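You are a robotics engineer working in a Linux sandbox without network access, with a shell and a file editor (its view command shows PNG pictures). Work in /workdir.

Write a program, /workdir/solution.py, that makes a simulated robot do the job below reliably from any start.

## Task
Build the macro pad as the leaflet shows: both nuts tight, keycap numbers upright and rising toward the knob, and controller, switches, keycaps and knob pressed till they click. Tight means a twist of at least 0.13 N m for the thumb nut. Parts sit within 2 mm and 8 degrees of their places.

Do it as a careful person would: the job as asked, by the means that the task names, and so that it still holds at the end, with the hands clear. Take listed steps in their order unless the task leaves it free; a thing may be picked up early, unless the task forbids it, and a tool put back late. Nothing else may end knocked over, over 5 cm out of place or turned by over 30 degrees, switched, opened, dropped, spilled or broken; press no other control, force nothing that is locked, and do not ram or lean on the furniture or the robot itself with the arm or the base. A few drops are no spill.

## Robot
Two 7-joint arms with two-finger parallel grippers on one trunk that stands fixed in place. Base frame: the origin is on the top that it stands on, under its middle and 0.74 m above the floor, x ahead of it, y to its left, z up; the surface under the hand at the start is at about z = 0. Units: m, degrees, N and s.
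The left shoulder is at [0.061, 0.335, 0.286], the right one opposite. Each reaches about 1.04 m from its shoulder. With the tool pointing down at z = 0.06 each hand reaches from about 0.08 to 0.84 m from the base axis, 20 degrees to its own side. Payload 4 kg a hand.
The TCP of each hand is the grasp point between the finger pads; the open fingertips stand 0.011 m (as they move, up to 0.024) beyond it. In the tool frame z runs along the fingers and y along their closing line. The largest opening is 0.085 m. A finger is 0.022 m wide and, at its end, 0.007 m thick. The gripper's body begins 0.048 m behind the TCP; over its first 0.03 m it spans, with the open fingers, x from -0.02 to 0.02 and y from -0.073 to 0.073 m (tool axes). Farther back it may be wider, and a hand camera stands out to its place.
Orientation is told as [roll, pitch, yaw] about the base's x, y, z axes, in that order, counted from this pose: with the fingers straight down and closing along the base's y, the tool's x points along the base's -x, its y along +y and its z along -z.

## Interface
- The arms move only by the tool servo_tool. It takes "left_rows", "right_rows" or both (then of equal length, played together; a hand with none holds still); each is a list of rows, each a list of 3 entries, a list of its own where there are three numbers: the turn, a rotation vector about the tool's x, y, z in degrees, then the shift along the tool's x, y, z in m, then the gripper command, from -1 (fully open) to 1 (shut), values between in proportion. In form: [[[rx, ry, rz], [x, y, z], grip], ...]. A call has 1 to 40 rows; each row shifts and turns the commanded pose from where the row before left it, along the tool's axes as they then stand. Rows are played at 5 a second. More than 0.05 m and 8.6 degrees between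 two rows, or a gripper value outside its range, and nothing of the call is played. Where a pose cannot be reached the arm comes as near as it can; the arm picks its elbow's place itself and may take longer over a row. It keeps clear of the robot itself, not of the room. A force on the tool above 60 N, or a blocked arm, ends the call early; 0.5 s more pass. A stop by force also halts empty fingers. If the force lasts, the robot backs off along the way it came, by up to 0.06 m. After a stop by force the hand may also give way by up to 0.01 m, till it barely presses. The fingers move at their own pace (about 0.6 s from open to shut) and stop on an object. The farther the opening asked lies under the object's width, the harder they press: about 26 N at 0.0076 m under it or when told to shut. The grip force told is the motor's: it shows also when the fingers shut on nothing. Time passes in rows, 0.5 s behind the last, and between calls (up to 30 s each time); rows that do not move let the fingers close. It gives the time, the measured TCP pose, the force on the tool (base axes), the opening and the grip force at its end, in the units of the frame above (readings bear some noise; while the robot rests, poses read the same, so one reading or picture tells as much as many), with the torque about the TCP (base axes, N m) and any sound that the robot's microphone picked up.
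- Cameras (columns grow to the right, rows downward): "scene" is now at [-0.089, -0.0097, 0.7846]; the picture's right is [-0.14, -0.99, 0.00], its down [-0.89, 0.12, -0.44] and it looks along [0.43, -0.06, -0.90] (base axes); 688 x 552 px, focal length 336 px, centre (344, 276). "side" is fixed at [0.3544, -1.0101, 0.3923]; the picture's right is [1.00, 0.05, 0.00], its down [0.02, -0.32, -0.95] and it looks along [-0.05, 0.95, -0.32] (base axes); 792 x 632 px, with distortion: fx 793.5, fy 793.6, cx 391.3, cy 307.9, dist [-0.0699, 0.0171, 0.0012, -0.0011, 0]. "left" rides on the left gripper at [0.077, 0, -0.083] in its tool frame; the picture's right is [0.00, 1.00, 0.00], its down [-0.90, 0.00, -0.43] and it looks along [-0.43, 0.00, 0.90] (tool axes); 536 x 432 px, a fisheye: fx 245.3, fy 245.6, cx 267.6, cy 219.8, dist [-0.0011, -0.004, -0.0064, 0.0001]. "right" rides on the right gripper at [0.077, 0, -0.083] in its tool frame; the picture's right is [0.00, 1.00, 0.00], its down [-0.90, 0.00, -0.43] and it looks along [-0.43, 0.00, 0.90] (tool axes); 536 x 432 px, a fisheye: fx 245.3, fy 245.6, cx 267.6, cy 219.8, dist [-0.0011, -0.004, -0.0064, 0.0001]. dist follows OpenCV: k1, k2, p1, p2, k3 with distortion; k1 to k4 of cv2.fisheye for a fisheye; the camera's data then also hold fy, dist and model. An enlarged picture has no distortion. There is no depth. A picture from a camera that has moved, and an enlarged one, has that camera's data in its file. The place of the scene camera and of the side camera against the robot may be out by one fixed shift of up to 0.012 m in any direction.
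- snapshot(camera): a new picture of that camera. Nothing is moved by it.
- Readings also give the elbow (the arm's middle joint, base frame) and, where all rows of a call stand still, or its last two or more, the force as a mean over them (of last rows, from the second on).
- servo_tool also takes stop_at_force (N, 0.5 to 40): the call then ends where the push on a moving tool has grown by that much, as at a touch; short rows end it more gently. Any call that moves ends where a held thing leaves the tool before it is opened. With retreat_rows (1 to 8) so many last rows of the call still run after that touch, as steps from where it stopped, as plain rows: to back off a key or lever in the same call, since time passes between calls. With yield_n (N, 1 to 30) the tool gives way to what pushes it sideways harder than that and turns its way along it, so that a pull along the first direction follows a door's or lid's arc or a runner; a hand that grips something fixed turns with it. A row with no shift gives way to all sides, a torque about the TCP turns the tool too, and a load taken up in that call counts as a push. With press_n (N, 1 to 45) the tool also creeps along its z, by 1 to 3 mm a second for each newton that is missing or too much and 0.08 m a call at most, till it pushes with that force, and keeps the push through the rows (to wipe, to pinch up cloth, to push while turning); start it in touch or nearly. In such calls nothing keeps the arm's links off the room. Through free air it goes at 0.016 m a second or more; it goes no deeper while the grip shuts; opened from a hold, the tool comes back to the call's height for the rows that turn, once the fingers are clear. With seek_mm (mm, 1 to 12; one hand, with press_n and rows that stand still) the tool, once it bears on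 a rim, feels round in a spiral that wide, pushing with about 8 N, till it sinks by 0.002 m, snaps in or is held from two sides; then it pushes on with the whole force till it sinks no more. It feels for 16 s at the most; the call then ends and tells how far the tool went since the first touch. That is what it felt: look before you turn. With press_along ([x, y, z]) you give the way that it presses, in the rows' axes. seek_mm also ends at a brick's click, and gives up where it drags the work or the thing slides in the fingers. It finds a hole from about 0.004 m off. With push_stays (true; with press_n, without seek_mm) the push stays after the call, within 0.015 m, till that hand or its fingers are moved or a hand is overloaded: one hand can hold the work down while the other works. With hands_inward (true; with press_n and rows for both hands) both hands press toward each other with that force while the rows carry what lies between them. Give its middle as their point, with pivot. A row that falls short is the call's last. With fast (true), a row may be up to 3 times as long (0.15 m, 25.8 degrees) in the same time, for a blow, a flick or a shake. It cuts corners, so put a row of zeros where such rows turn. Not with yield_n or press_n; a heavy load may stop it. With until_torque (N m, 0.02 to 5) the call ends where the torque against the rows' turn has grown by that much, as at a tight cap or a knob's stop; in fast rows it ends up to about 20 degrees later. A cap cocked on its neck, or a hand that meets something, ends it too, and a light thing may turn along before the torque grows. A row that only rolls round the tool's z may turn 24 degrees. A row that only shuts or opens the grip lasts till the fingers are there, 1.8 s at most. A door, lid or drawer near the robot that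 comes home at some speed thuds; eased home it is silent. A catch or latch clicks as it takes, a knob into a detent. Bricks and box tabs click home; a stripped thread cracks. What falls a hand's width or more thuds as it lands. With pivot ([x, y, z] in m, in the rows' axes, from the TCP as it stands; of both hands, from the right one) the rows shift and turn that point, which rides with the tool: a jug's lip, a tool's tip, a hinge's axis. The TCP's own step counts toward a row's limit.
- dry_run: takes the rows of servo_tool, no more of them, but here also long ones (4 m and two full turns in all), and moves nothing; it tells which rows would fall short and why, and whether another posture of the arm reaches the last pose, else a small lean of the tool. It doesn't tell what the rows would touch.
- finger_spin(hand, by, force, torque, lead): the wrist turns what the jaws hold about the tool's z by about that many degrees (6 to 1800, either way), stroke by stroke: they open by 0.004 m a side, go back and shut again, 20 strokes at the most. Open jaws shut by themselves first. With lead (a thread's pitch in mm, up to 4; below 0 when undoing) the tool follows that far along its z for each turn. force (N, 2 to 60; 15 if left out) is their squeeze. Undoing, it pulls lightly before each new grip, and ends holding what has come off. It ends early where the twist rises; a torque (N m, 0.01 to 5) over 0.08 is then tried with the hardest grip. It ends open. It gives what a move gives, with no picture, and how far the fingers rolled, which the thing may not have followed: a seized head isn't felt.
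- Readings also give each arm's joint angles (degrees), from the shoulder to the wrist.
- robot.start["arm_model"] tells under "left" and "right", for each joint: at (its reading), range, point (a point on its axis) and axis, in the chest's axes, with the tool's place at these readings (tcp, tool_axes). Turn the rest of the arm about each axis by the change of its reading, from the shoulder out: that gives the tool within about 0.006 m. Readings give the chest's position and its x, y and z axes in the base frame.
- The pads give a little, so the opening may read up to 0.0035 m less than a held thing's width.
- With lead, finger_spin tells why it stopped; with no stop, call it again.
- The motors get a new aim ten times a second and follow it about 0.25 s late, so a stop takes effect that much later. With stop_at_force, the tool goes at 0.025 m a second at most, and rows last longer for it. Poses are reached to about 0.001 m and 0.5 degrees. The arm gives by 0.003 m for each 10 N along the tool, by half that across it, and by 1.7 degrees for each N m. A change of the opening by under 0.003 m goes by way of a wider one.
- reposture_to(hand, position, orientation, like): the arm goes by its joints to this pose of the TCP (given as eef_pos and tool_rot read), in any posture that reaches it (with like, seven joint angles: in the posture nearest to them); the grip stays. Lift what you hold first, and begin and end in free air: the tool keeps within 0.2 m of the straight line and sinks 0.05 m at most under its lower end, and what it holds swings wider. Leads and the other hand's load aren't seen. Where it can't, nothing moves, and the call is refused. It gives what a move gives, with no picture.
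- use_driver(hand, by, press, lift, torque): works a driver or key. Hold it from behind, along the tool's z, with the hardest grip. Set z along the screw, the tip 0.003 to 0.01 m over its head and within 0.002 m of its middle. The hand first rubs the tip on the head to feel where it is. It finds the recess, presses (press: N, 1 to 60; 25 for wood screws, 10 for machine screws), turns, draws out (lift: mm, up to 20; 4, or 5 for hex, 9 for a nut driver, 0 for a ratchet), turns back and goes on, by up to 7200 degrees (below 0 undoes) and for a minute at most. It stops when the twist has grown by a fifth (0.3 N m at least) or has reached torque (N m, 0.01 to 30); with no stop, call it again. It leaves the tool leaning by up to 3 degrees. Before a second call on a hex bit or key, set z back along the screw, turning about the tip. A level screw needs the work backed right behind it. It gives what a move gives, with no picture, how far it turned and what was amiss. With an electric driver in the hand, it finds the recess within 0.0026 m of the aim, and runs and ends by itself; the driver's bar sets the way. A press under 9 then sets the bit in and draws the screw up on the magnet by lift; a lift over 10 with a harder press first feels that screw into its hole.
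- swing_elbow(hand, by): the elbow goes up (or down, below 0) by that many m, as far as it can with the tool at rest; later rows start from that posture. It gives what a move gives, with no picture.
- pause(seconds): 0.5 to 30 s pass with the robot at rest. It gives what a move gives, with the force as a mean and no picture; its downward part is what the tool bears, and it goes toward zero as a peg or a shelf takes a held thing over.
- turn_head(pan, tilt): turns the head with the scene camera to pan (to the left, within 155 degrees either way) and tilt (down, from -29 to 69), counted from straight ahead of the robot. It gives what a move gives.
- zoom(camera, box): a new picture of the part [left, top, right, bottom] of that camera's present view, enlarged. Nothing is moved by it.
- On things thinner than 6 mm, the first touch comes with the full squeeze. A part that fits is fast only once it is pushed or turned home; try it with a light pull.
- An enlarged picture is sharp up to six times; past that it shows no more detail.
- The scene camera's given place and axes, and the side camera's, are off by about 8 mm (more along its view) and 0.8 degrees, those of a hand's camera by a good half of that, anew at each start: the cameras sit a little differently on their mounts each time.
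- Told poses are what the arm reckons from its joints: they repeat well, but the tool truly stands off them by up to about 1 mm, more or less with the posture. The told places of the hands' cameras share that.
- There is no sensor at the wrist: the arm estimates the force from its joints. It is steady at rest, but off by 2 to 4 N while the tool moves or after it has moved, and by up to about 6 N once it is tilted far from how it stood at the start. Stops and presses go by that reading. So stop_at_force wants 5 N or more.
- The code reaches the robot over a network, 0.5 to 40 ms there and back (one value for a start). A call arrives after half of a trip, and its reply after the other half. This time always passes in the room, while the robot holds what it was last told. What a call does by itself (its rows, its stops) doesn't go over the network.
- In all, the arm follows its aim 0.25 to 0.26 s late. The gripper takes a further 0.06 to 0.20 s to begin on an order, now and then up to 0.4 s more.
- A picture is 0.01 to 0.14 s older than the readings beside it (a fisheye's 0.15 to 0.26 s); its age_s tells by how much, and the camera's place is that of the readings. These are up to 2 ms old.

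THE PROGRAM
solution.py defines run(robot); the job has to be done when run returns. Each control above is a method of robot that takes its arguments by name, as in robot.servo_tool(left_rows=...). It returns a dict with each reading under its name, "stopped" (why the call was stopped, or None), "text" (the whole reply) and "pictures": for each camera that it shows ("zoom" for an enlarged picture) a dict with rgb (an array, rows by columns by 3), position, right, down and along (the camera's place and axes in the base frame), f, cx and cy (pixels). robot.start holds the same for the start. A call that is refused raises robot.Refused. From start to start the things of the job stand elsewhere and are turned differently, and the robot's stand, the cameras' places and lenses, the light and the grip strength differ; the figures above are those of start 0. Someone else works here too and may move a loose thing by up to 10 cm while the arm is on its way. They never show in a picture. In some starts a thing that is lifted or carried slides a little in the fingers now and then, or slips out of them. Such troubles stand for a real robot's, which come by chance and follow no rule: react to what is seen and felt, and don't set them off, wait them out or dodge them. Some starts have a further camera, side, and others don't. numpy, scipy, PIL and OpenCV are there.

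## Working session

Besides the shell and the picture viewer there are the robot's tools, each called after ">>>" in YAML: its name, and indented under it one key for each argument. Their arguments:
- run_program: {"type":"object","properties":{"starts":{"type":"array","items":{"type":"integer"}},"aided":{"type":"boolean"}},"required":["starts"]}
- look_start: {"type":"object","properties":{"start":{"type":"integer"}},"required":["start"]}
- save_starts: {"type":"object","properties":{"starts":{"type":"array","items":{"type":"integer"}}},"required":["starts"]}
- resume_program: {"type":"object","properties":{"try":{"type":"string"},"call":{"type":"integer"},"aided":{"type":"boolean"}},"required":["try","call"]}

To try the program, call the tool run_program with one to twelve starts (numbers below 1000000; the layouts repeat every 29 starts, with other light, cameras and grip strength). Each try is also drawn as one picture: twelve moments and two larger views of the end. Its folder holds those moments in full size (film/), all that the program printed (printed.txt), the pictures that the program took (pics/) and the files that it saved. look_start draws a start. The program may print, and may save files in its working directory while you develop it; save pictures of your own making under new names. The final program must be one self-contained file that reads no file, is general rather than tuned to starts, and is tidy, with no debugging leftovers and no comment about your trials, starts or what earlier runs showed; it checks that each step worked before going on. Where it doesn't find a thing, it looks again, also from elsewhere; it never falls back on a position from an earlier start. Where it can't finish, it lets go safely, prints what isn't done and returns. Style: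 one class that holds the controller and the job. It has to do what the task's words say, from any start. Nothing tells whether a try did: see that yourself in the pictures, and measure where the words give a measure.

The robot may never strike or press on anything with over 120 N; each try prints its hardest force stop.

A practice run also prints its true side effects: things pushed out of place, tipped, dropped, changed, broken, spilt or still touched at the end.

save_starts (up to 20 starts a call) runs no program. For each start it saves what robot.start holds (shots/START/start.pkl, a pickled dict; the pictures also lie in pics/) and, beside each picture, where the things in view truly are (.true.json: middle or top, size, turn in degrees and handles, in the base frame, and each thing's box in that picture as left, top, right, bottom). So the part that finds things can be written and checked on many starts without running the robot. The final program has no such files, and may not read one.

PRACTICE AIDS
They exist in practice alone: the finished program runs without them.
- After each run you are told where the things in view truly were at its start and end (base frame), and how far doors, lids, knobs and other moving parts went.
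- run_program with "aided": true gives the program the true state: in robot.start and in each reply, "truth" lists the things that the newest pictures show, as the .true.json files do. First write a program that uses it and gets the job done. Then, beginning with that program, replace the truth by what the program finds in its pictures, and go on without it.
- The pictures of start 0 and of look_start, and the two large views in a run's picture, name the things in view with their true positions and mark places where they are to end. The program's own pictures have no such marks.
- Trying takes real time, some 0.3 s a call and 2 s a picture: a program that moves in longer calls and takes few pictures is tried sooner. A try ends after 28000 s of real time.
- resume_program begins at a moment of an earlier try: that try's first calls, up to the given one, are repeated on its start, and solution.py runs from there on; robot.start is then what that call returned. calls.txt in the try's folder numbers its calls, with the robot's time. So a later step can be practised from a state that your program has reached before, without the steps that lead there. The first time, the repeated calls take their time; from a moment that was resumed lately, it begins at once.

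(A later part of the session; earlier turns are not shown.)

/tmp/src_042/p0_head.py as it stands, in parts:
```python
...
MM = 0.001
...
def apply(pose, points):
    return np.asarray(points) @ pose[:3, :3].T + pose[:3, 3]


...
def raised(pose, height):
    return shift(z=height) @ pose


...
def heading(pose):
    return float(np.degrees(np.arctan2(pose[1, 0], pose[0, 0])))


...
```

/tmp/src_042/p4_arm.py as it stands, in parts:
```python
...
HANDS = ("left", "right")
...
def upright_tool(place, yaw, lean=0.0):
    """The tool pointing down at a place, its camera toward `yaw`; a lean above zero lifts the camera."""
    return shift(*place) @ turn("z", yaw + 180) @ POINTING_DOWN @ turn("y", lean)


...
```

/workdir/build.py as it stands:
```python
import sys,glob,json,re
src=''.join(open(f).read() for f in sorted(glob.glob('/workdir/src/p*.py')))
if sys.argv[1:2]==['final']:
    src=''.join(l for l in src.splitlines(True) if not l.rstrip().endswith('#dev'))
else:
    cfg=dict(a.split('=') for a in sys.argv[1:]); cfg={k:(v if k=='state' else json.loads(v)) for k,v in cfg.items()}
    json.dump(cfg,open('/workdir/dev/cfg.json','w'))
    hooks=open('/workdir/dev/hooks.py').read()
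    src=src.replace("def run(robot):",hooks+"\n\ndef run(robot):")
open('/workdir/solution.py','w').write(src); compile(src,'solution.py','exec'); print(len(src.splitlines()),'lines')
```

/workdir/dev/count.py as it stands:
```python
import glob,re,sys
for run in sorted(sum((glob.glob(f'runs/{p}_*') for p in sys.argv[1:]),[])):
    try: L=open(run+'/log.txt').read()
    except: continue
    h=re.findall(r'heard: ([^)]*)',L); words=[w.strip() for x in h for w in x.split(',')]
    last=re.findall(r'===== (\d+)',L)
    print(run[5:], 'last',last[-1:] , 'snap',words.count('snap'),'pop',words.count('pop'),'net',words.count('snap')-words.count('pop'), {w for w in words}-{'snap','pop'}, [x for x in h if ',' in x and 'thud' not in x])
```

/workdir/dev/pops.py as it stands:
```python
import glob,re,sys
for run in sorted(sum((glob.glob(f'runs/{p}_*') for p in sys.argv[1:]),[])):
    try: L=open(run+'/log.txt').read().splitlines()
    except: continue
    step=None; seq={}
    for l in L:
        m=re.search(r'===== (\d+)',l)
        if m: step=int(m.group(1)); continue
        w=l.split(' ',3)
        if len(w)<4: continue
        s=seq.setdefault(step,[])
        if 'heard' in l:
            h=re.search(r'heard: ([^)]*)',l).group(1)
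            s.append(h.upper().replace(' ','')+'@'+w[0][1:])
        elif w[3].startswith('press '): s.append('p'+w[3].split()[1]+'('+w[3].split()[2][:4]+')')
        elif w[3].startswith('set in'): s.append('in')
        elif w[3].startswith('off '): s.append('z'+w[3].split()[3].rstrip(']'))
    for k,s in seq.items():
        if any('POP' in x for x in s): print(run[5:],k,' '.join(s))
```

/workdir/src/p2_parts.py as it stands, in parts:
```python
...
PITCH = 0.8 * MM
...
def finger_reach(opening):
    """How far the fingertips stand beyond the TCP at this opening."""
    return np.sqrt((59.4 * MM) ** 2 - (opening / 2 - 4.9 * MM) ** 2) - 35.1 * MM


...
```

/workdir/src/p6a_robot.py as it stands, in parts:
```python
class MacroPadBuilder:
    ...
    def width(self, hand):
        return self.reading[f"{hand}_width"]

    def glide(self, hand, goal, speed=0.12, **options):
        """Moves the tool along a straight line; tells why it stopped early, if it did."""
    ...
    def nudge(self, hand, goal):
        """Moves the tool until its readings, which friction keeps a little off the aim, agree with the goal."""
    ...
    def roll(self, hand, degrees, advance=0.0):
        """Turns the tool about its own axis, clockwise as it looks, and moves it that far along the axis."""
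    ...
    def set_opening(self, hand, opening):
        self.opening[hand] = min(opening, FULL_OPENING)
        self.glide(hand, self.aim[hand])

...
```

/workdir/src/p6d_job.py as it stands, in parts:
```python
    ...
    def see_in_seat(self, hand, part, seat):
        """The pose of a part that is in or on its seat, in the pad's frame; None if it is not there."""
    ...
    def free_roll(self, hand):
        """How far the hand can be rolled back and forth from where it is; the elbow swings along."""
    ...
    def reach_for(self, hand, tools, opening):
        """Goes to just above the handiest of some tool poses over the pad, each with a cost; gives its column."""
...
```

```bash
cd /workdir; python3 dev/count.py 054; python3 dev/pops.py 054 | tail -40; cat dev/audit.py | head -40; python3 dev/audit.py 054
```

```text
054_start204 last ['18'] snap 14 pop 0 net 14 set() []
054_start205 last ['18'] snap 14 pop 0 net 14 set() []
054_start207 last ['18'] snap 15 pop 1 net 14 set() []
054_start208 last ['18'] snap 14 pop 0 net 14 set() []
054_start210 last ['18'] snap 14 pop 0 net 14 {'thud'} []
054_start213 last ['18'] snap 14 pop 0 net 14 set() []
054_start214 last ['18'] snap 17 pop 3 net 14 set() []
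054_start216 last ['18'] snap 15 pop 1 net 14 set() []
054_start218 last ['18'] snap 14 pop 0 net 14 set() []
054_start219 last ['18'] snap 15 pop 1 net 14 set() []
054_start221 last ['18'] snap 14 pop 0 net 14 set() []
054_start222 last ['18'] snap 14 pop 0 net 14 set() []
054_start207 7 in z4.26 SNAP@676 p24(-1.0) POP@677 z0.34 SNAP@689 p24(-0.8) z0.65
054_start214 9 in z2.12 SNAP@680 p24(-1.7) POP@681 z1.38 SNAP@690 p24(-0.4) z0.89
054_start214 10 in z2.72 SNAP@730 p24(-0.9) POP@731 z1.05 SNAP@740 p24(-0.9) POP@741 z0.81 SNAP@750 p24(-1.2) z1.13
054_start216 5 in z5.09 SNAP@479 p24(-0.7) POP@480 z0.92 SNAP@489 p24(-0.3) z1.19
054_start219 9 in z2.39 POP@930 SNAP@934 p24(-1.7) z0.92 p24(-1.4) SNAP@952 p24(-1.3)
import sys,glob,re
for f in sorted(sum((glob.glob(f'/workdir/runs/{r}_start*/log.txt') for r in sys.argv[1:]),[]),key=lambda f:int(re.search(r'start(\d+)',f)[1])):
    out=[]; cur=None
    for l in open(f):
        w=l.split()
        if w[3]=='=====':
            if cur: out.append(cur); cur['c1']=int(w[0][1:])
            cur=dict(i=int(w[4]),c0=int(w[0][1:]),snap=0,pop=0,slip=0,grasp=0,fl='',h=None)
        if not cur: continue
        cur['snap']+='snap' in l and 'heard' in l; cur['pop']+='pop' in l and 'heard' in l; cur['slip']+='left the tool' in l; cur['grasp']+=w[3]=='grasp'
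        for k,c in(('drag ','D'),('obstructed','O'),('_tumbled','T'),('no path','P'),('passed its limit','F'),('blocked','B')):
            if k in l and c not in cur['fl']: cur['fl']+=c
        if w[3]=='off': cur['h']=float(w[6].rstrip(']'))
    s=[]
    for c in out:
        t=''
        if c['i']>3 and not c['snap']: t+='NOSNAP'
        if c['pop']: t+='pop'
        if c['slip']: t+='slip%d'%c['slip']
        if c['grasp']>1: t+='g%d'%c['grasp']
        if c['h'] is None or c['h']>1.3: t+='h%s'%c['h']
        t+=c['fl']
        if t: s.append(f"{c['i']}@{c['c0']}:{t}")
    print(f.split('/')[-2],'real',w[2],'n',len(out),' '.join(s))
054_start204 real r2947 n 18 0@21:g3 5@482:h1.44 8@638:g5D 10@820:g2 11@917:h1.39 13@1000:h1.4
054_start205 real r2792 n 18 1@67:slip1g2 3@258:g2 9@701:g2 16@1029:slip1g2
054_start207 real r3076 n 18 2@106:g2 7@635:pop 9@731:g3 13@957:h1.6 16@1101:slip1g2
054_start208 real r2818 n 18 0@21:slip1g2 3@308:h1.36
054_start210 real r2769 n 18 5@433:slip1g2 7@564:g2 10@709:slip1g4 12@888:P 16@1086:h1.39
054_start213 real r2807 n 18 3@255:g2 11@722:h1.78 13@867:g2
054_start214 real r2430 n 18 7@527:g2 9@638:pop 10@694:pop 13@832:h1.38
054_start216 real r2599 n 18 5@437:pop 10@677:g2
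054_start218 real r2893 n 18 7@683:h1.47 13@1015:h1.46
054_start219 real r3429 n 18 1@64:slip1g2 6@654:slip1g2 8@777:g2 9@843:popg2 10@954:g3 13@1181:slip1g2h1.62 16@1355:slip1g2
054_start221 real r3446 n 18 6@850:slip1g3 8@987:slip1g6D 10@1180:g7D
054_start222 real r2793 n 18 9@656:g3
```

```bash
cd /workdir; for d in runs/054_*; do echo == $d; grep -E "left the tool|thud|STOP|stripped|UNCLICKED|drag |no path" $d/log.txt | cut -c1-170; done
```

```text
== runs/054_start204
c687 t1056 r1850 drag [-0.04 -0.01 0] -0.009 (0.400 1.000 4.700)
== runs/054_start205
c79 t100 r171 STOP servo_tool stopped in row 2 (right hand): the held thing left the tool; the commanded pose is now the measured one (([0.40 0.33 0.66] [-1.90 -4.90 -1.2
c1045 t1538 r2645 STOP reposture_to stopped (left hand): the held thing left the tool; the commanded pose is now the measured one (([0.28 -0.22 0.09] [67 50.10 -2.30 69.8
== runs/054_start207
c1118 t1746 r2969 STOP reposture_to stopped (left hand): the held thing left the tool; the commanded pose is now the measured one (([0.16 -0.11 0.09] [78.50 34.20 1.40 10
== runs/054_start208
c39 t72 r109 STOP reposture_to stopped (left hand): the held thing left the tool; the commanded pose is now the measured one (([0.35 0.26 0.09] [-15.10 26.20 -36.20 130 2
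== runs/054_start210
c456 t673 r1119 STOP reposture_to stopped (left hand): the held thing left the tool; the commanded pose is now the measured one (([0.27 0.32 0.09] [24.50 50.10 72.20 132.
c784 t1163 r1983 TEXT reposture_to (heard: thud)
c784 t1163 r1983 STOP reposture_to stopped (left hand): the held thing left the tool; the commanded pose is now the measured one (([0.30 -0.01 0.09] [67.30 27.30 1.20 136
c912 t1355 r2282 no path [24 12 -2 101 0 66 64] [-72 11 103 125 -22 76 156]
c912 t1355 r2284 no path [24 12 -2 101 0 66 64] [-146 -8 0 134 -0 53 -64]
c912 t1355 r2287 no path [24 12 -2 101 0 66 64] [-159 -6 0 127 -16 73 -45]
== runs/054_start213
== runs/054_start214
== runs/054_start216
== runs/054_start218
== runs/054_start219
c80 t129 r185 STOP reposture_to stopped (right hand): the held thing left the tool; the commanded pose is now the measured one (([0.40 0.33 0.66] [-3 -5.10 -1.70 50.10 -1
c674 t930 r1577 STOP reposture_to stopped (left hand): the held thing left the tool; the commanded pose is now the measured one (([0.40 0.36 0.10] [-16.50 34.90 -14.40 10
c1205 t1912 r3061 STOP reposture_to stopped (left hand): the held thing left the tool; the commanded pose is now the measured one (([0.21 -0.22 0.12] [74.60 39.40 -1.50 8
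c1373 t2158 r3280 STOP reposture_to stopped (right hand): the held thing left the tool; the commanded pose is now the measured one (([0.40 0.33 0.66] [-5.60 -4.80 -4.10 4
== runs/054_start221
c868 t1053 r1880 STOP reposture_to stopped (left hand): the held thing left the tool; the commanded pose is now the measured one (([0.47 0.33 0.09] [-22.50 35.40 0.60 115
c1016 t1320 r2330 STOP reposture_to stopped (right hand): the held thing left the tool; the commanded pose is now the measured one (([0.40 0.33 0.66] [0.90 -5 1.30 50.10 
c1068 t1404 r2461 drag [-0.00 -0.04 0] -0.009 (-0.200 0.200 0.700)
c1254 t1734 r2907 drag [-0.00 -0.04 0] -0.008 (-0.700 -0.300 0.700)
== runs/054_start222
```

```bash
cd /workdir; awk "/===== 2 /,/===== 4 /" runs/054_start218/log.txt | grep -E "stroke|=====|off|roll" | cut -c1-170; ls runs/054_start218 | head -30
```

```text
c106 t131 r212 ===== 2 nut
c137 t163 r254 off [0.59 -0.20 5.06] 0.697 0
c137 t163 r254 roll -95 25 [79.20 27.70 1.60 131.10 -0.30 21 -53]
c148 t174 r270 stroke 101.250 4.569 7.362 16.800 (-2.900 1.600 0.200) 8.946
c148 t174 r270 roll -100 20 [76.70 27.60 -0.60 130.50 0.40 22.10 -46.50]
c159 t185 r292 stroke 101.250 4.408 1.385 16.800 (0.400 2.200 4.000) 8.884
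c159 t185 r292 roll -100 15 [76.90 27.50 -0.50 130.80 0.70 21.70 -46]
c169 t196 r313 stroke 101.250 4.296 0.934 16.800 (-0.900 3.800 2.100) 8.917
c169 t196 r313 roll -105 15 [76.60 27.60 -0.90 130.90 1 21.40 -44.80]
c179 t207 r333 stroke 101.250 4.077 9.963 17.600 (0.500 3.700 3.300) 8.908
c179 t207 r333 roll -100 20 [78.10 27.40 0.80 130.70 -0.40 21.90 -47.50]
c189 t218 r353 stroke 101.250 3.758 10.684 18.100 (1.900 1.700 2.400) 8.868
c189 t218 r353 roll -100 15 [77.90 27.50 0.40 130.80 0 21.60 -46.60]
c200 t230 r373 stroke 101.250 3.591 4.069 16.800 (1.400 1.600 2.800) 8.897
c200 t230 r373 roll -105 15 [77.70 27.70 0.20 130.60 0.30 21.90 -45.80]
c210 t241 r392 stroke 101.250 3.421 2.330 16.800 (1.000 2.400 4.000) 8.898
c210 t241 r392 roll -100 20 [78.80 27.70 1.40 130.80 -1 21.70 -48.10]
c220 t252 r412 stroke 101.250 3.207 1.176 16.800 (0.500 3.200 4.400) 8.876
c220 t252 r413 roll -100 20 [78.30 27.60 0.90 130.80 -0.70 21.70 -47]
c230 t263 r435 stroke 101.250 3.007 1.178 16.800 (0.500 2.300 1.100) 8.874
c230 t263 r435 roll -100 15 [78.10 27.70 0.60 130.90 -0.20 21.40 -46]
c243 t275 r454 stroke 101.250 2.788 0.254 16.800 (1.100 3.100 3.300) 8.835
c243 t275 r454 roll -100 15 [77.80 27.80 0.30 130.80 -0.10 21.60 -45.30]
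c253 t286 r474 stroke 101.250 2.727 0.821 16.800 (2.300 3.500 3.300) 8.884
c253 t286 r474 roll -105 15 [77.60 27.80 0 130.80 0.30 21.60 -44.50]
c263 t297 r495 stroke 101.250 2.456 10.575 17.600 (-1.700 3.100 2.200) 8.840
c263 t297 r495 roll -100 20 [78.40 27.90 0.90 130.80 -1 21.60 -47]
c276 t310 r517 stroke 101.250 2.199 10.637 18.100 (2.300 2.400 3.200) 8.786
c276 t310 r517 roll -100 15 [77.90 28 0.60 130.60 -0.60 21.60 -45.90]
c286 t321 r539 stroke 101.250 2.020 3.773 16.800 (2.200 3.200 3.700) 8.803
c286 t321 r539 roll -105 15 [78 28 0.50 130.80 -0.10 21.40 -45.20]
c296 t332 r564 stroke 101.250 1.743 8.041 17.600 (-0.100 2.500 2.700) 8.781
c296 t332 r564 roll -100 20 [78.40 28 1.10 131 -1.60 21.10 -47.30]
c309 t344 r587 stroke 101.250 1.616 10.234 18.100 (1.000 0.300 4.100) 8.769
c309 t344 r587 roll -100 15 [78.40 28.10 1.10 130.70 -1.20 21.60 -47.10]
c322 t357 r610 stroke 101.250 1.382 9.856 17.600 (-0.400 3.100 0.700) 8.772
c322 t357 r610 roll -100 15 [78.50 28.20 1 130.60 -0.50 21.60 -46.10]
c332 t368 r636 stroke 101.250 1.147 8.687 16.800 (1.300 1.600 3.600) 8.759
c332 t368 r636 roll -105 15 [78.60 28 1 131 -0.30 21.10 -45.50]
c344 t382 r660 stroke 101.250 0.845 2.177 16.800 (0.500 2.100 0.100) 8.759
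c344 t382 r660 roll -100 15 [78.80 28.30 1.50 130.70 -2 21.40 -47.30]
c354 t392 r683 stroke 78.750 0.663 0.081 16.800 (-0.300 1.800 2.700) 8.872
c354 t392 r683 roll -80 40 [83.70 28.20 7.70 130.80 -9.10 22 -61.30]
c364 t402 r703 stroke 56.250 0.675 3.438 16.800 (-0.600 -0.600 3.100) 9.002
c364 t402 r703 roll -55 65 [88.60 28.40 14.10 131.10 -17.30 22.40 -77]
c376 t414 r728 stroke 56.250 0.571 2.804 16.800 (0.100 -0.900 2.100) 9.003
c381 t418 r735 off [0.02 0.15 0.16] 0.094 0
c381 t418 r735 ===== 3 nut
c409 t448 r779 off [-0.11 0.33 4.38] 0.643 0
c409 t448 r779 roll -105 180 [53.30 30.80 1.10 122.80 -1 26.60 -93.50]
c412 t452 r793 stroke 168.750 4.603 6.257 16.800 (0.400 5.000 -0.100) 9.116
c412 t452 r793 roll -260 0 [16.70 43.50 -51.90 121.50 53.60 42.60 22.10]
c425 t469 r826 stroke 281.250 3.724 1.361 16.800 (1.200 3.400 -0.500) 8.835
c425 t469 r826 roll -295 10 [19.30 40.90 -47.30 121.80 50 39.30 46.80]
c438 t487 r857 stroke 281.250 2.961 9.711 18.100 (1.200 4.400 -0.400) 8.820
c438 t487 r857 roll -295 70 [30 35.30 -31.40 121.80 35.30 32.20 47.10]
c451 t505 r889 stroke 281.250 2.509 7.863 16.400 (-0.800 3.600 -0.600) 8.826
c451 t505 r889 roll -280 80 [32 34.70 -28.10 121.80 31.70 31 36.60]
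c463 t522 r926 stroke 281.250 2.026 3.486 16.400 (-0.900 5.700 0.600) 8.702
c463 t522 r927 roll -285 80 [31.60 34.80 -28.50 122.10 32.60 30.70 37.50]
c476 t541 r970 stroke 281.250 1.299 0.375 16.800 (-0.800 -0.800 -1.500) 8.184
c476 t541 r971 roll -280 80 [32.60 34.90 -27.40 122 32.10 30.10 33.60]
c489 t557 r1002 stroke 56.250 1.142 3.057 16.400 (-0.600 3.300 2.300) 7.616
c489 t557 r1003 roll -10 300 [85.40 37.90 46.30 123.60 -45.80 37.70 -112.50]
c492 t563 r1026 stroke 281.250 0.084 10.866 16.800 (-1.400 4.700 -0.900) 7.717
c492 t563 r1026 roll -300 40 [24.90 38.40 -39.10 121.20 42.90 35.20 81.20]
c503 t578 r1056 stroke 56.250 0.589 9.258 17.600 (-0.600 3.500 3.500) 7.496
c503 t578 r1056 roll -50 300 [78.90 35 36.30 123.20 -37.90 33.30 -83.40]
c506 t581 r1072 stroke 78.750 0.501 10.137 17.600 (-0.100 5.300 3.200) 7.623
c506 t581 r1072 roll -140 220 [61.40 31.60 11.80 122.60 -13.40 27.50 -28.90]
c509 t585 r1097 stroke 56.250 0.309 1.694 16.800 (0.000 2.900 2.000) 7.745
c509 t585 r1098 roll -195 165 [49.70 31.60 -3.90 122.30 4.80 26.20 9.30]
c512 t590 r1117 stroke 56.250 0.260 8.259 16.800 (-0.600 4.500 1.300) 7.954
c512 t590 r1117 roll -255 110 [38.30 33.40 -19.60 121.70 23.10 28.60 47.40]
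c515 t594 r1129 stroke 56.250 -0.465 7.447 16.800 (-0.400 3.900 0.000) 7.568
c515 t594 r1130 roll -300 60 [28.50 36.80 -33.80 121.40 38.10 32.80 88.90]
c518 t597 r1144 stroke 56.250 0.017 4.290 17.600 (0.100 3.600 2.600) 7.121
c518 t597 r1144 roll -300 5 [19.20 42.70 -48.80 120.90 51.70 40.70 132]
c531 t613 r1174 stroke 56.250 0.225 0.771 17.600 (-1.100 3.000 0.700) 7.426
c531 t613 r1174 roll -80 275 [73.20 33.50 27.90 123.20 -30.60 30.10 -30.50]
c534 t616 r1188 stroke 56.250 -0.040 5.736 16.800 (1.700 2.400 0.200) 7.543
c534 t616 r1188 roll -135 220 [61.40 31.70 11.60 122.90 -13.40 26.10 8.20]
c537 t620 r1201 stroke 56.250 -0.259 3.520 17.600 (-0.200 -1.300 -1.500) 7.679
c537 t620 r1202 roll -190 165 [50.30 31.70 -3.20 122.50 3.80 25.60 47.40]
c540 t623 r1213 stroke 56.250 -0.182 0.427 18.100 (-3.300 -0.300 0.200) 7.477
c545 t628 r1222 off [-0.05 0.07 -0.16] 0.079 0
c545 t628 r1222 ===== 4 controller
calls.txt
dbg
film
film.png
log.txt
pics
printed.txt
solution.py
state_1015.pkl
state_106.pkl
state_1082.pkl
state_1122.pkl
state_1169.pkl
state_1208.pkl
state_1246.pkl
state_21.pkl
state_381.pkl
state_545.pkl
state_593.pkl
state_61.pkl
state_638.pkl
state_683.pkl
state_738.pkl
state_780.pkl
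state_823.pkl
state_866.pkl
state_904.pkl
```

View /workdir/runs/054_start218/film.png

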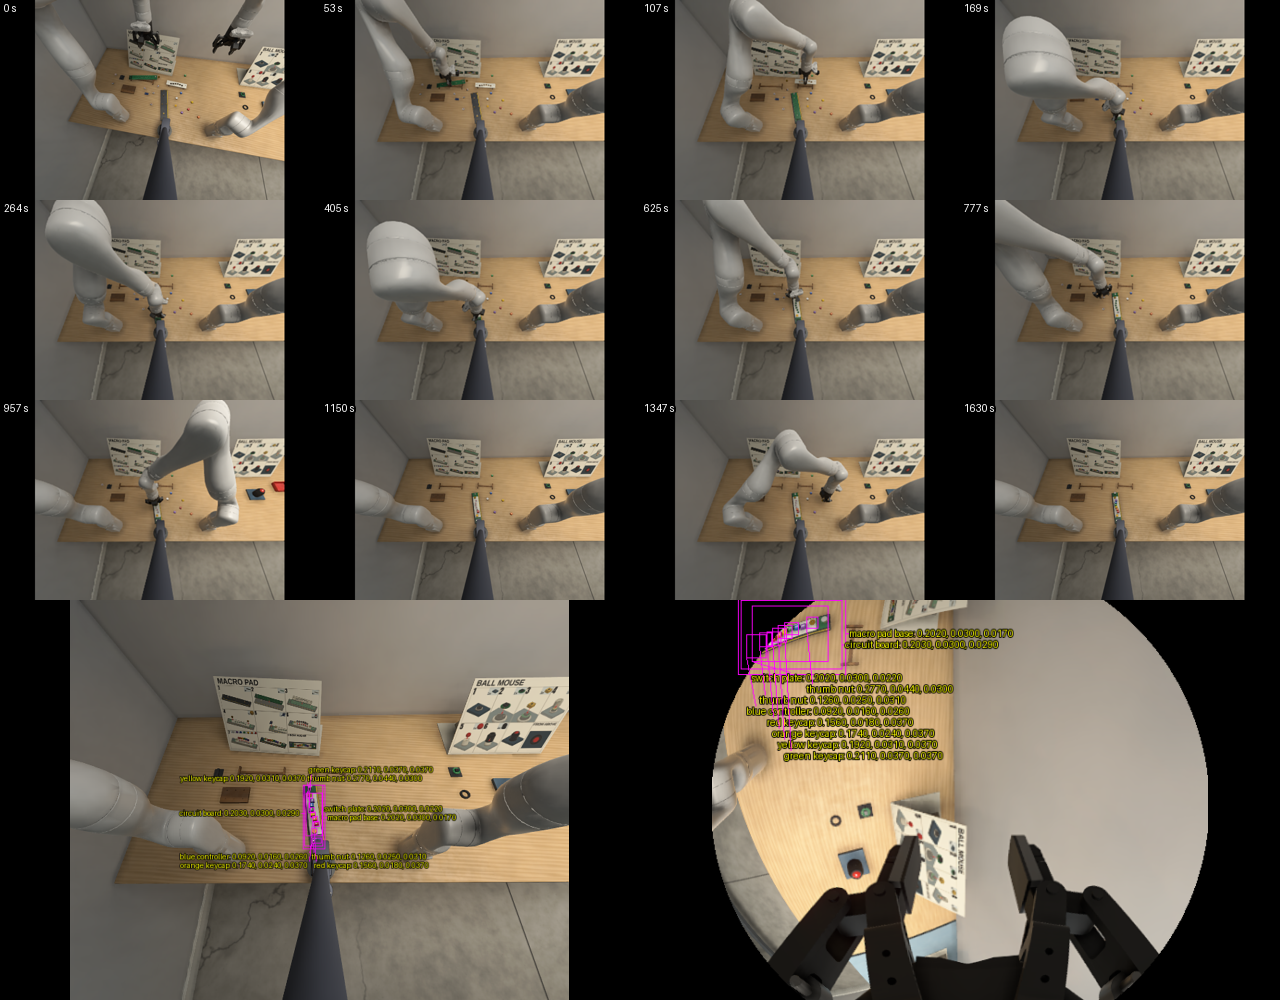

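```bash
cd /workdir; grep -n "PITCH\|def turns_left\|PLATE_TOP\|BOARD_LEVEL" src/*.py | head -20; sed -n '/def turns_left/,/^$/p' src/*.py; grep -n "nut" src/p2_parts.py; for d in runs/054_*; do for k in 2 3; do echo "$d $k: $(awk "/===== $k /,/===== $((k+1)) /" $d/log.txt | grep stroke | tail -6 | awk '{printf "%s:%.0f/h%.1f/t%.0f/w%.1f/p%.1f  ", $1,$5,$6,$7,$8,$NF}')"; done; done; sed -n 370,378p runs/054_start218/calls.txt | cut -c1-300
```

```text
src/p2_parts.py:8:BOARD_LEVEL, PLATE_LEVEL, PLATE_TOP = 18.0, 19.6, 24.55
src/p2_parts.py:9:PITCH = 0.8 * MM
src/p2_parts.py:147:                        [(0, 0, BOARD_LEVEL)], 16, (-1, 4), (0, 0, 1.6), firm=0.62, **flat),
src/p2_parts.py:157:                      [(*at, PLATE_TOP) for at in STUDS], 9.5, (0, 4), (0, 0, 12),
src/p2_parts.py:161:                             (4.5, 8), 4, [(-112, 0, BOARD_LEVEL + 2.6)], 4, (1.5, 2), (0, -2, 9), clicks=True),
src/p2_parts.py:164:                         (0, 1), -2.2, [(*at, PLATE_TOP) for at in KEYS], 8, (2, 4), (0, 0, 10.25),
src/p2_parts.py:167:                        [faces(0, 9, 7), faces(90, 9, 7)], (1, 11.7), 2, [(*KEYS[i], PLATE_TOP + 6.5)], 4, (2.1, 2.1),
src/p2_parts.py:172:                       [(112, 0, BOARD_LEVEL + 12)], 10, (2.5, 3.5), (0, 0, 16), clicks=True, round=True, clear=0.5))
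src/p4_arm.py:192:def turns_left(pose, seat):
src/p4_arm.py:194:    return max((pose[2, 3] - seat[2, 3] - 0.4 * MM) / PITCH * 360, 57)
src/p6c_carry.py:42:        return max(apply(pose, part.model.corners)[:, 2].min(), PLATE_TOP * MM * (x < 0.08 and y < 0.018))
src/p6c_carry.py:70:            passing = tips[tips[:, 2] < BOARD_LEVEL * MM] * (1, 1, 0) + UP * (BOARD_LEVEL + 0.8) * MM
src/p6d_job.py:255:            if by < 30 or self.roll(hand, by, by / 360 * PITCH):
def turns_left(pose, seat):
    """By how many degrees a nut can surely still be turned, but at least a short stroke."""
    return max((pose[2, 3] - seat[2, 3] - 0.4 * MM) / PITCH * 360, 57)

39:def nut_shape():
155:        nut=make_part("nut", nut_shape(), ("yellow",), 260, [(0, 0), (11.25, 90), (0, 180)], 22.5,
runs/054_start204 2: c243:281/h1.0/t8/w17.6/p-84.5  c253:281/h0.3/t1/w16.4/p-84.6  c256:56/h0.6/t9/w16.7/p-84.7  c268:56/h0.4/t4/w17.3/p-84.5  c271:56/h0.7/t0/w18.0/p-84.4  c274:101/h0.2/t3/w17.6/p-84.6  
runs/054_start204 3: c401:56/h0.6/t11/w17.6/p-85.6  c404:79/h-0.1/t8/w17.6/p-85.4  c407:56/h0.1/t4/w18.0/p-85.7  c420:56/h-0.1/t11/w17.6/p-85.6  c423:56/h-0.1/t1/w16.7/p-85.5  c426:56/h0.4/t0/w17.6/p-85.6  
runs/054_start205 2: c223:281/h1.3/t10/w18.2/p-89.8  c234:281/h0.6/t6/w17.5/p-89.9  c244:56/h0.4/t11/w16.8/p-90.0  c247:56/h0.3/t8/w18.2/p-90.0  c250:56/h0.1/t2/w17.5/p-89.9  c253:56/h0.3/t1/w17.2/p-89.9  
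runs/054_start205 3: c447:56/h0.7/t10/w18.2/p-90.6  c450:124/h-0.5/t10/w18.2/p-90.5  c453:56/h-0.5/t11/w16.8/p-90.6  c456:56/h0.3/t3/w17.5/p-90.7  c467:56/h0.5/t1/w17.5/p-90.8  c470:56/h-0.3/t1/w18.2/p-90.9  
runs/054_start207 2: c231:169/h-0.3/t10/w17.7/p-82.8  c234:56/h0.1/t10/w17.7/p-82.3  c237:56/h-1.3/t10/w17.7/p-82.7  c250:56/h0.1/t5/w18.0/p-82.8  c253:56/h0.0/t1/w17.7/p-82.5  c256:56/h0.0/t0/w16.7/p-82.6  
runs/054_start207 3: c391:169/h-0.1/t8/w17.7/p-81.5  c394:56/h-0.1/t3/w16.7/p-81.8  c397:56/h0.2/t5/w17.7/p-81.7  c400:56/h0.3/t2/w18.0/p-81.0  c413:56/h0.2/t1/w16.7/p-80.5  c416:56/h0.2/t2/w17.7/p-81.2  
runs/054_start208 2: c280:56/h0.1/t6/w18.0/p-91.3  c283:56/h-0.8/t8/w18.0/p-91.4  c286:56/h-0.4/t9/w16.8/p-91.3  c297:56/h0.1/t3/w17.7/p-91.4  c300:56/h-0.0/t2/w18.0/p-91.4  c303:56/h0.2/t2/w17.7/p-91.4  
runs/054_start208 3: c397:281/h1.2/t11/w17.7/p-92.1  c409:281/h0.8/t10/w16.3/p-92.2  c420:146/h1.0/t8/w17.7/p-92.6  c423:169/h-0.2/t2/w16.8/p-92.6  c434:56/h0.5/t4/w17.2/p-93.1  c437:56/h0.7/t3/w17.7/p-93.5  
runs/054_start210 2: c195:281/h1.5/t6/w16.8/p70.8  c205:281/h0.7/t6/w16.5/p70.7  c216:281/h0.2/t4/w16.5/p70.6  c227:101/h0.0/t4/w16.8/p70.6  c230:56/h-0.0/t1/w17.6/p70.6  c233:56/h0.2/t1/w16.8/p70.7  
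runs/054_start210 3: c358:56/h0.2/t9/w16.8/p70.0  c361:56/h-0.0/t10/w16.8/p70.0  c364:56/h0.0/t7/w17.9/p69.6  c377:124/h-0.2/t3/w17.6/p69.5  c380:56/h0.1/t3/w17.1/p69.3  c383:56/h-0.1/t2/w17.1/p69.7  
runs/054_start213 2: c226:281/h0.2/t10/w18.1/p-28.1  c238:56/h-0.2/t10/w17.7/p-28.0  c241:56/h-0.3/t3/w17.7/p-27.9  c244:56/h-0.3/t5/w18.1/p-28.0  c247:56/h-0.3/t1/w17.7/p-28.1  c250:56/h-0.0/t1/w16.7/p-28.1  
runs/054_start213 3: c380:281/h1.1/t8/w16.7/p-26.9  c390:101/h0.8/t8/w18.1/p-26.7  c393:191/h0.3/t9/w18.1/p-26.9  c404:101/h0.0/t1/w16.7/p-26.7  c407:56/h-0.4/t1/w17.7/p-26.7  c410:56/h-0.1/t1/w16.7/p-26.6  
runs/054_start214 2: c217:191/h-0.1/t3/w16.8/p-88.9  c220:56/h0.2/t11/w16.8/p-88.8  c223:56/h0.4/t11/w16.8/p-88.6  c236:56/h-0.3/t11/w17.2/p-88.8  c239:56/h-0.1/t2/w17.6/p-88.8  c242:56/h-0.4/t2/w17.2/p-88.7  
runs/054_start214 3: c362:56/h0.3/t11/w18.0/p-89.5  c365:56/h0.6/t11/w18.0/p-89.4  c378:56/h-0.0/t0/w16.8/p-89.0  c381:56/h-0.1/t7/w18.0/p-89.0  c384:56/h-0.5/t0/w17.2/p-89.3  c387:56/h-0.0/t1/w16.8/p-89.8  
runs/054_start216 2: c224:56/h0.3/t10/w16.7/p88.3  c227:56/h0.2/t10/w16.7/p87.9  c230:56/h-0.3/t8/w16.7/p88.1  c233:56/h-0.2/t2/w17.7/p87.8  c244:56/h-0.1/t1/w18.0/p88.1  c247:56/h-0.1/t2/w18.0/p88.3  
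runs/054_start216 3: c348:281/h1.7/t6/w16.7/p88.5  c359:281/h1.1/t8/w17.7/p88.4  c371:281/h0.4/t10/w17.7/p88.3  c384:101/h0.3/t8/w17.7/p88.1  c387:56/h0.1/t0/w18.0/p88.3  c390:56/h0.8/t3/w17.3/p88.3  
runs/054_start218 2: c322:101/h1.4/t10/w17.6/p8.8  c332:101/h1.1/t9/w16.8/p8.8  c344:101/h0.8/t2/w16.8/p8.8  c354:79/h0.7/t0/w16.8/p8.9  c364:56/h0.7/t3/w16.8/p9.0  c376:56/h0.6/t3/w16.8/p9.0  
runs/054_start218 3: c515:56/h-0.5/t7/w16.8/p7.6  c518:56/h0.0/t4/w17.6/p7.1  c531:56/h0.2/t1/w17.6/p7.4  c534:56/h-0.0/t6/w16.8/p7.5  c537:56/h-0.3/t4/w17.6/p7.7  c540:56/h-0.2/t0/w18.1/p7.5  
runs/054_start219 2: c231:281/h1.2/t0/w16.3/p170.4  c244:281/h0.7/t10/w18.1/p170.6  c257:56/h0.1/t7/w16.7/p170.7  c260:56/h0.2/t4/w17.7/p170.5  c263:56/h0.8/t3/w18.1/p170.4  c266:146/h0.4/t1/w17.7/p170.7  
runs/054_start219 3: c504:56/h-0.2/t3/w18.1/p170.9  c517:56/h0.3/t9/w16.7/p170.9  c520:56/h-0.2/t6/w17.7/p170.9  c533:56/h0.3/t3/w16.7/p170.9  c536:56/h-0.2/t3/w17.7/p170.9  c549:56/h0.3/t2/w16.7/p170.9  
runs/054_start221 2: c532:56/h0.0/t2/w17.6/p68.4  c545:56/h-0.1/t4/w17.2/p68.4  c556:56/h-0.0/t1/w17.2/p68.3  c569:56/h-0.0/t1/w17.6/p68.4  c582:56/h0.0/t1/w17.6/p68.4  c592:56/h-0.1/t3/w17.2/p68.5  
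runs/054_start221 3: c728:56/h0.2/t11/w16.4/p70.4  c731:56/h0.1/t11/w16.4/p70.2  c741:56/h-0.3/t10/w18.0/p70.4  c744:56/h-0.2/t7/w17.2/p70.5  c747:56/h0.0/t1/w18.0/p70.4  c750:56/h-0.2/t2/w18.0/p70.4  
runs/054_start222 2: c229:56/h-0.2/t10/w16.7/p-84.7  c232:56/h0.0/t11/w16.7/p-84.6  c243:56/h0.0/t1/w16.7/p-84.7  c246:56/h-0.6/t10/w16.7/p-84.5  c249:56/h-0.5/t0/w17.5/p-84.7  c252:56/h-0.5/t1/w18.1/p-84.7  
runs/054_start222 3: c369:56/h0.9/t11/w16.7/p-84.7  c382:191/h-0.4/t8/w17.5/p-84.9  c385:56/h-0.3/t10/w17.5/p-85.0  c388:56/h0.8/t0/w16.5/p-84.7  c401:56/h-0.2/t1/w18.1/p-84.2  c404:56/h-0.4/t2/w17.3/p-84.7  
370 408.6 s servo_tool
371 409.4 s servo_tool
372 410.5 s servo_tool
373 411.2 s servo_tool
374 412.5 s servo_tool
375 413.5 s pause
376 413.5 s zoom
377 415.2 s servo_tool
378 416.1 s servo_tool
```

```bash
cd /workdir; cat dev/exp.py | head -60; sed -n '/def look(/,/^$/p' src/p6b_look.py
```

```text
def exp1(b):
    sw=b.kit.switch; rng=np.random.default_rng(0); hand='right'; res={0:[],1:[],2:[]}
    for rep in range(4):
        for seat in sw.seats:
            off=rng.uniform(-1.3,1.3,2)*MM
            for mode in (0,1,2):
                if mode==0: top,op,aside=10.25,0,3.4*MM
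                elif mode==1: top,op,aside=6.5,0.007,0
                else: top,op,aside=10.25,0,4.5*MM
                tools=b.touching(apply(b.pad@seat,(off[0],off[1],top*MM)),5*MM,op,aside)
                column=b.reach_for(hand,tools,op); hand=column.hand
                b.nudge(hand,column.bottom); b.pops=[]; w=b.width(hand)
                b.glide(hand,raised(column.bottom,-(5*MM+24*ARM_GIVE)),0.015,stop_at_force=32)
                snap='snap' in b.reading['text']; z=(b.tool(hand)[2,3]-column.bottom[2,3])/MM+5; F=b.reading[f'{hand}_wrist_force'][2]; w2=b.width(hand)
                b.glide(hand,column.near,0.08)
                dev.note('EXP',mode,off/MM,round(tilt(column.bottom)),z,F,w/MM,w2/MM,'snap' if snap else '','POP' if b.pops else ''); res[mode].append(len(b.pops))
    print({k:(sum(v),len(v)) for k,v in res.items()})
    raise RuntimeError('done')

def exp2(b):
    for cam in ('left','right','scene'):
        r=b.robot.snapshot(camera=cam)
        print(cam, json.dumps(r.get('truth'))[:3000])
    b.withdraw=lambda:None

def heard(b): return ''.join(l for l in b.reading['text'].splitlines() if l.startswith('heard:'))
def truth_of(b,hand,names):
    r=b.robot.snapshot(camera=hand)
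    return [(t['name'][:6],t['centre'],t['tilt']) for t in r.get('truth',[]) if any(n in t['name'] for n in names) and t['centre'][2]>0.015]
def exp3(b):
    cap=b.kit.caps[0]; seat=cap.seats[0]; hand='right'
    place=apply(b.pad@seat,(-3*MM,0,3*MM+finger_reach(0.017)))
    column=b.reach_for(hand,[(upright_tool(place,heading(b.pad)+by),0) for by in (0,180)],0.028); hand=column.hand
    b.nudge(hand,column.bottom); b.set_opening(hand,0); print('shut',b.width(hand),heard(b),b.reading[f'{hand}_wrist_force'])
    z0=b.tool(hand)[2,3]
    def step(dz):
        b.glide(hand,raised(b.aim[hand],dz*MM)); h=heard(b); b.call('pause',seconds=0.5)
        print(f"aim {(b.aim[hand][2,3]-z0)/MM:.1f} is {(b.tool(hand)[2,3]-z0)/MM:.1f}",b.reading[f'{hand}_wrist_force'],h,heard(b))
    for i in range(14): step(0.7)
    print(truth_of(b,hand,('red','switch')))
    for i in range(40):
        step(-0.7)
        if b.reading[f'{hand}_wrist_force'][2]>45: break
    print(truth_of(b,hand,('red','switch')))
    b.withdraw=lambda:None

def exp4(b):
    cap=b.kit.caps[0]; seat=cap.seats[0]; hand='right'
    place=apply(b.pad@seat,(-3*MM,0,3*MM+finger_reach(0.017)))
    column=b.reach_for(hand,[(upright_tool(place,heading(b.pad)+by),0) for by in (0,180)],0.028); hand=column.hand
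    b.nudge(hand,column.bottom); b.set_opening(hand,0); print('shut',b.width(hand),heard(b),b.reading[f'{hand}_wrist_force'])
    T0=b.tool(hand); P=b.pad@seat@shift(z=-9*MM)
    def go(M,tag=''):
        b.glide(hand,P@M@inverse(P)@T0); h=heard(b); b.call('pause',seconds=0.5)
        d=difference(inverse(P)@b.tool(hand)@inverse(T0)@P,np.eye(4))
        print(tag,np.round(d[:3]/MM,1),np.round(np.degrees(d[3:]),1),b.reading[f'{hand}_wrist_force'],b.reading[f'{hand}_moment'],h,heard(b))
    I=np.eye(4)
    go(shift(z=2*MM),'up'); go(shift(z=0),'down')
    for a in (2,4,6,9,12): go(turn('z',a),f'twist {a}')
    go(I,'back')
    def look(self, hand, point, zoom):
        """An enlarged picture from the hand's camera, centred on a point."""
        if not self.at_rest:
            self.call("pause", seconds=0.5)
            self.at_rest = True
        tool, lens = self.tool(hand), self.lenses[hand]
        x, y, z = apply(inverse(tool @ CAMERA @ self.mount[hand]), point)
        size = np.array(lens["rgb"].shape[1::-1])
        half = size / 2 / zoom
        middle = (lens["cx"], lens["cy"]) + lens["f"] * np.arctan2(np.hypot(x, y), z) * unit(np.array([x, y]))
        middle = np.clip(middle, half, size - half)
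        box = np.round(np.r_[middle - half, middle + half]).astype(int).tolist()
        picture = self.call("zoom", camera=hand, box=box)["pictures"]["zoom"]
        view = make_view(picture, camera_pose(picture) @ self.mount[hand])
        view.covers = [(fingers_shape(self.width(hand)), tool)]
        return view
```

```bash
cd /workdir; python3 - <<'E'
import glob,re,collections
rs=[]
for f in sorted(glob.glob('runs/0[3-5]*_start*/log.txt')):
    cur=None;R={}
    for l in open(f):
        w=l.split()
        if len(w)>4 and w[3]=='=====': cur=w[4]
        if len(w)>5 and w[3]=='roll': R.setdefault(cur,[]).append(int(float(w[5]))-int(float(w[4])))
    for k,v in R.items(): rs.append((sorted(v)[len(v)//2],min(v),len(v),f.split('/')[1],k))
rs.sort(); print(len(rs)); [print(r) for r in rs[:16]]
E
cat > /tmp/e9.py <<'E'

def nut_truth(b,hand,seat):
    r=b.robot.snapshot(camera=hand); p=(b.pad@seat)[:2,3]
    T=r.get('truth',[]); c=[t for t in T if 'nut' in t['name'] and np.linalg.norm(np.array(t['centre'][:2])-p)<0.02]
    return [{k:v for k,v in t.items() if k in('centre','turn','yaw','turned','turn_deg')} or t for t in c]
def exp9(b):
    seat=b.fitted[-1][1]; nut=b.kit.nut; width=17.7*MM; hand=min(HANDS,key=b.is_parked)
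    place=apply(b.pad@seat,(0,0,0.034))
    hand=b.reach_for(hand,[(upright_tool(place,by),0) for by in range(0,360,30)],0.026).hand
    r=b.robot.snapshot(camera=hand); print([t for t in r['truth'] if 'nut' in t['name']])
    for k in range(5):
        b.set_opening(hand,width+8*MM); b.roll(hand,b.free_roll(hand)[0])
        pose=b.see_in_seat(hand,nut,seat); forth=b.free_roll(hand)[1]
        print('open',round(heading(b.pad@pose)%22.5,1),round((pose[2,3]-seat[2,3])/MM,2),nut_truth(b,hand,seat),b.reading[f'{hand}_moment'])
        b.nudge(hand,upright_tool(apply(b.pad@pose,(0,0,4.5*MM+finger_reach(width))),heading(b.aim[hand])))
        b.set_opening(hand,0); b.glide(hand,raised(b.aim[hand],-MM))
        for i in range(min(int(forth//33.75),3)+1):
            if i: b.roll(hand,33.75,33.75/360*PITCH)
            m=b.reading[f'{hand}_moment']
            pose=b.see_in_seat(hand,nut,seat)
            print(' stroke',i,round(heading(b.pad@pose)%22.5,1),round((pose[2,3]-seat[2,3])/MM,2),round(b.width(hand)/MM,1),nut_truth(b,hand,seat),m,b.reading[f'{hand}_moment'],round(heading(b.pad),2))
    b.set_opening(hand,0.026); b.withdraw=lambda:None
E
cat /tmp/e9.py >> dev/exp.py; python3 build.py state=/workdir/runs/054_start218/state_381.pkl exp=9 save=false
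```

```text
134
(75, 70, 37, '037_start105', '2')
(75, 70, 42, '038_start105', '2')
(85, 80, 34, '039_start18', '2')
(85, 80, 35, '042_start163', '2')
(85, 80, 41, '054_start221', '2')
(110, 65, 30, '042_start190', '3')
(120, 115, 22, '054_start218', '2')
(120, 120, 20, '039_start15', '2')
(125, 120, 24, '042_start160', '2')
(145, 0, 19, '038_start74', '3')
(145, 90, 23, '037_start74', '3')
(145, 120, 20, '041_start161', '3')
(150, 120, 22, '054_start219', '3')
(285, 120, 17, '042_start153', '2')
(285, 130, 15, '039_start8', '2')
(285, 200, 13, '042_start157', '2')
2230 lines
```

>>> resume_program:
  try: "054_start218"
  call: 381
  aided: true

```text
start 218: the program ran to its end; ended at 522 s after 130 calls; force stops 0; side effects: none; picture: runs/055_start218/film.png
truly, at the start (base frame, m): macro pad base middle [0.204, 0.033, 0.017], turned 9.0 degrees; circuit board middle [0.428, 0.261, 0.023], turned -81.0 degrees; switch plate middle [0.403, -0.043, 0.014], turned -95.0 degrees; thumb nut middle [0.459, 0.121, 0.006], turned -169.0 degrees; thumb nut middle [0.209, -0.058, 0.006], turned 14.0 degrees; blue controller middle [0.276, 0.195, 0.006], turned -3.0 degrees; key switch middle [0.292, 0.138, 0.008], turned 159.0 degrees; key switch middle [0.364, 0.113, 0.008], turned -88.0 degrees; key switch middle [0.188, 0.136, 0.008], turned 152.0 degrees; key switch middle [0.326, 0.511, 0.008], turned -168.0 degrees; key switch middle [0.421, 0.519, 0.008], turned 20.0 degrees; key switch middle [0.325, 0.221, 0.008], turned 124.0 degrees; red keycap middle [0.196, -0.16, 0.006], turned -116.0 degrees; orange keycap middle [0.147, -0.24, 0.006], turned 39.0 degrees; yellow keycap middle [0.261, -0.185, 0.006], turned -69.0 degrees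; green keycap middle [0.516, -0.111, 0.006], turned -79.0 degrees
truly, at the end (base frame, m): macro pad base middle [0.202, 0.033, 0.017], turned 9.0 degrees; circuit board middle [0.202, 0.033, 0.029], turned 9.0 degrees; switch plate middle [0.202, 0.033, 0.022], turned 9.0 degrees; thumb nut middle [0.459, 0.121, 0.006], turned -169.0 degrees; thumb nut middle [0.126, 0.026, 0.03], turned 5.0 degrees; blue controller middle [0.276, 0.195, 0.006], turned -3.0 degrees; key switch middle [0.292, 0.138, 0.008], turned 159.0 degrees; key switch middle [0.364, 0.113, 0.008], turned -88.0 degrees; key switch middle [0.188, 0.136, 0.008], turned 152.0 degrees; key switch middle [0.326, 0.511, 0.008], turned -168.0 degrees; key switch middle [0.421, 0.519, 0.008], turned 20.0 degrees; key switch middle [0.325, 0.221, 0.008], turned 124.0 degrees; red keycap middle [0.196, -0.16, 0.006], turned -116.0 degrees; orange keycap middle [0.147, -0.24, 0.006], turned 39.0 degrees; yellow keycap middle [0.261, -0.185, 0.006], turned -69.0 degrees; green keycap middle [0.516, -0.111, 0.006], turned -79.0 degrees
2, -0.01] 8.86
 stroke 3 14.0 0.37 16.8 [{'centre': [0.126, 0.026, 0.03], 'yaw': 81.0}] [0.03, -0.17, -0.05] [0.0, -0.19, -0.03] 8.67
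open 13.3 0.44 [{'centre': [0.126, 0.026, 0.03], 'yaw': 81.0}] [-0.09, -0.14, 0.05]
 stroke 0 13.5 0.14 17.6 [{'centre': [0.126, 0.026, 0.03], 'yaw': 82.0}] [-0.08, -0.17, -0.07] [-0.09, -0.14, -0.08] 9.17
 stroke 1 11.5 0.21 16.8 [{'centre': [0.126, 0.026, 0.03], 'yaw': 56.0}] [-0.15, -0.13, 0.03] [-0.11, -0.16, -0.06] 9.08
 stroke 2 3.2 0.08 16.8 [{'centre': [0.126, 0.026, 0.03], 'yaw': 25.0}] [0.0, 0.04, 0.01] [0.02, 0.06, -0.07] 8.83
 stroke 3 7.2 0.2 18.1 [{'centre': [0.126, 0.026, 0.03], 'yaw': 7.0}] [-0.07, -0.35, 0.17] [-0.08, -0.32, 0.13] 8.61
open 6.8 0.33 [{'centre': [0.126, 0.026, 0.03], 'yaw': 7.0}] [-0.08, 0.14, -0.06]
 stroke 0 6.5 0.03 16.8 [{'centre': [0.126, 0.026, 0.03], 'yaw': 7.0}] [-0.2, 0.11, -0.07] [-0.17, 0.0, -0.03] 9.14
 stroke 1 6.6 0.13 17.6 [{'centre': [0.126, 0.026, 0.03], 'yaw': 7.0}] [0.06, -0.15, -0.03] [0.14, -0.16, -0.13] 9.13
 stroke 2 6.5 0.28 18.1 [{'centre': [0.126, 0.026, 0.03], 'yaw': 7.0}] [0.08, -0.07, 0.06] [-0.02, -0.05, 0.04] 8.86
 stroke 3 5.5 0.34 17.6 [{'centre': [0.126, 0.026, 0.03], 'yaw': 6.0}] [0.07, 0.01, 0.15] [0.12, 0.09, 0.14] 8.63
open 6.3 0.45 [{'centre': [0.126, 0.026, 0.03], 'yaw': 6.0}] [-0.06, -0.25, -0.09]
 stroke 0 6.1 -0.18 16.8 [{'centre': [0.126, 0.026, 0.03], 'yaw': 6.0}] [-0.06, -0.28, -0.04] [-0.04, -0.15, -0.06] 9.12
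 stroke 1 6.2 0.2 17.6 [{'centre': [0.126, 0.026, 0.03], 'yaw': 6.0}] [-0.01, -0.2, -0.14] [0.03, -0.19, -0.02] 9.08
 stroke 2 5.7 0.32 18.1 [{'centre': [0.126, 0.026, 0.03], 'yaw': 6.0}] [-0.03, -0.22, 0.07] [-0.02, -0.23, -0.02] 8.83
 stroke 3 5.7 0.29 17.6 [{'centre': [0.126, 0.026, 0.03], 'yaw': 6.0}] [-0.11, -0.27, 0.17] [-0.07, -0.27, -0.01] 8.58
open 5.3 0.32 [{'centre': [0.126, 0.026, 0.03], 'yaw': 6.0}] [-0.33, -0.02, -0.06]
 stroke 0 4.7 0.03 16.8 [{'centre': [0.126, 0.026, 0.03], 'yaw': 5.0}] [-0.17, 0.05, -0.02] [-0.15, 0.11, 0.0] 9.15
 stroke 1 5.3 0.11 17.2 [{'centre': [0.126, 0.026, 0.03], 'yaw': 5.0}] [-0.02, -0.06, -0.15] [-0.11, -0.15, -0.25] 9.05
 stroke 2 4.9 0.24 18.1 [{'centre': [0.126, 0.026, 0.03], 'yaw': 5.0}] [-0.2, 0.01, -0.08] [-0.1, 0.13, -0.11] 8.79
 stroke 3 5.7 0.29 17.6 [{'centre': [0.126, 0.026, 0.03], 'yaw': 5.0}] [-0.05, -0.2, 0.11] [0.07, -0.23, -0.01] 8.57
Not fitted: nut, controller, switch, switch, switch, switch, switch, switch, keycap F1, keycap F2, keycap F3, keycap F4, keycap F5, keycap F6, knob.
```

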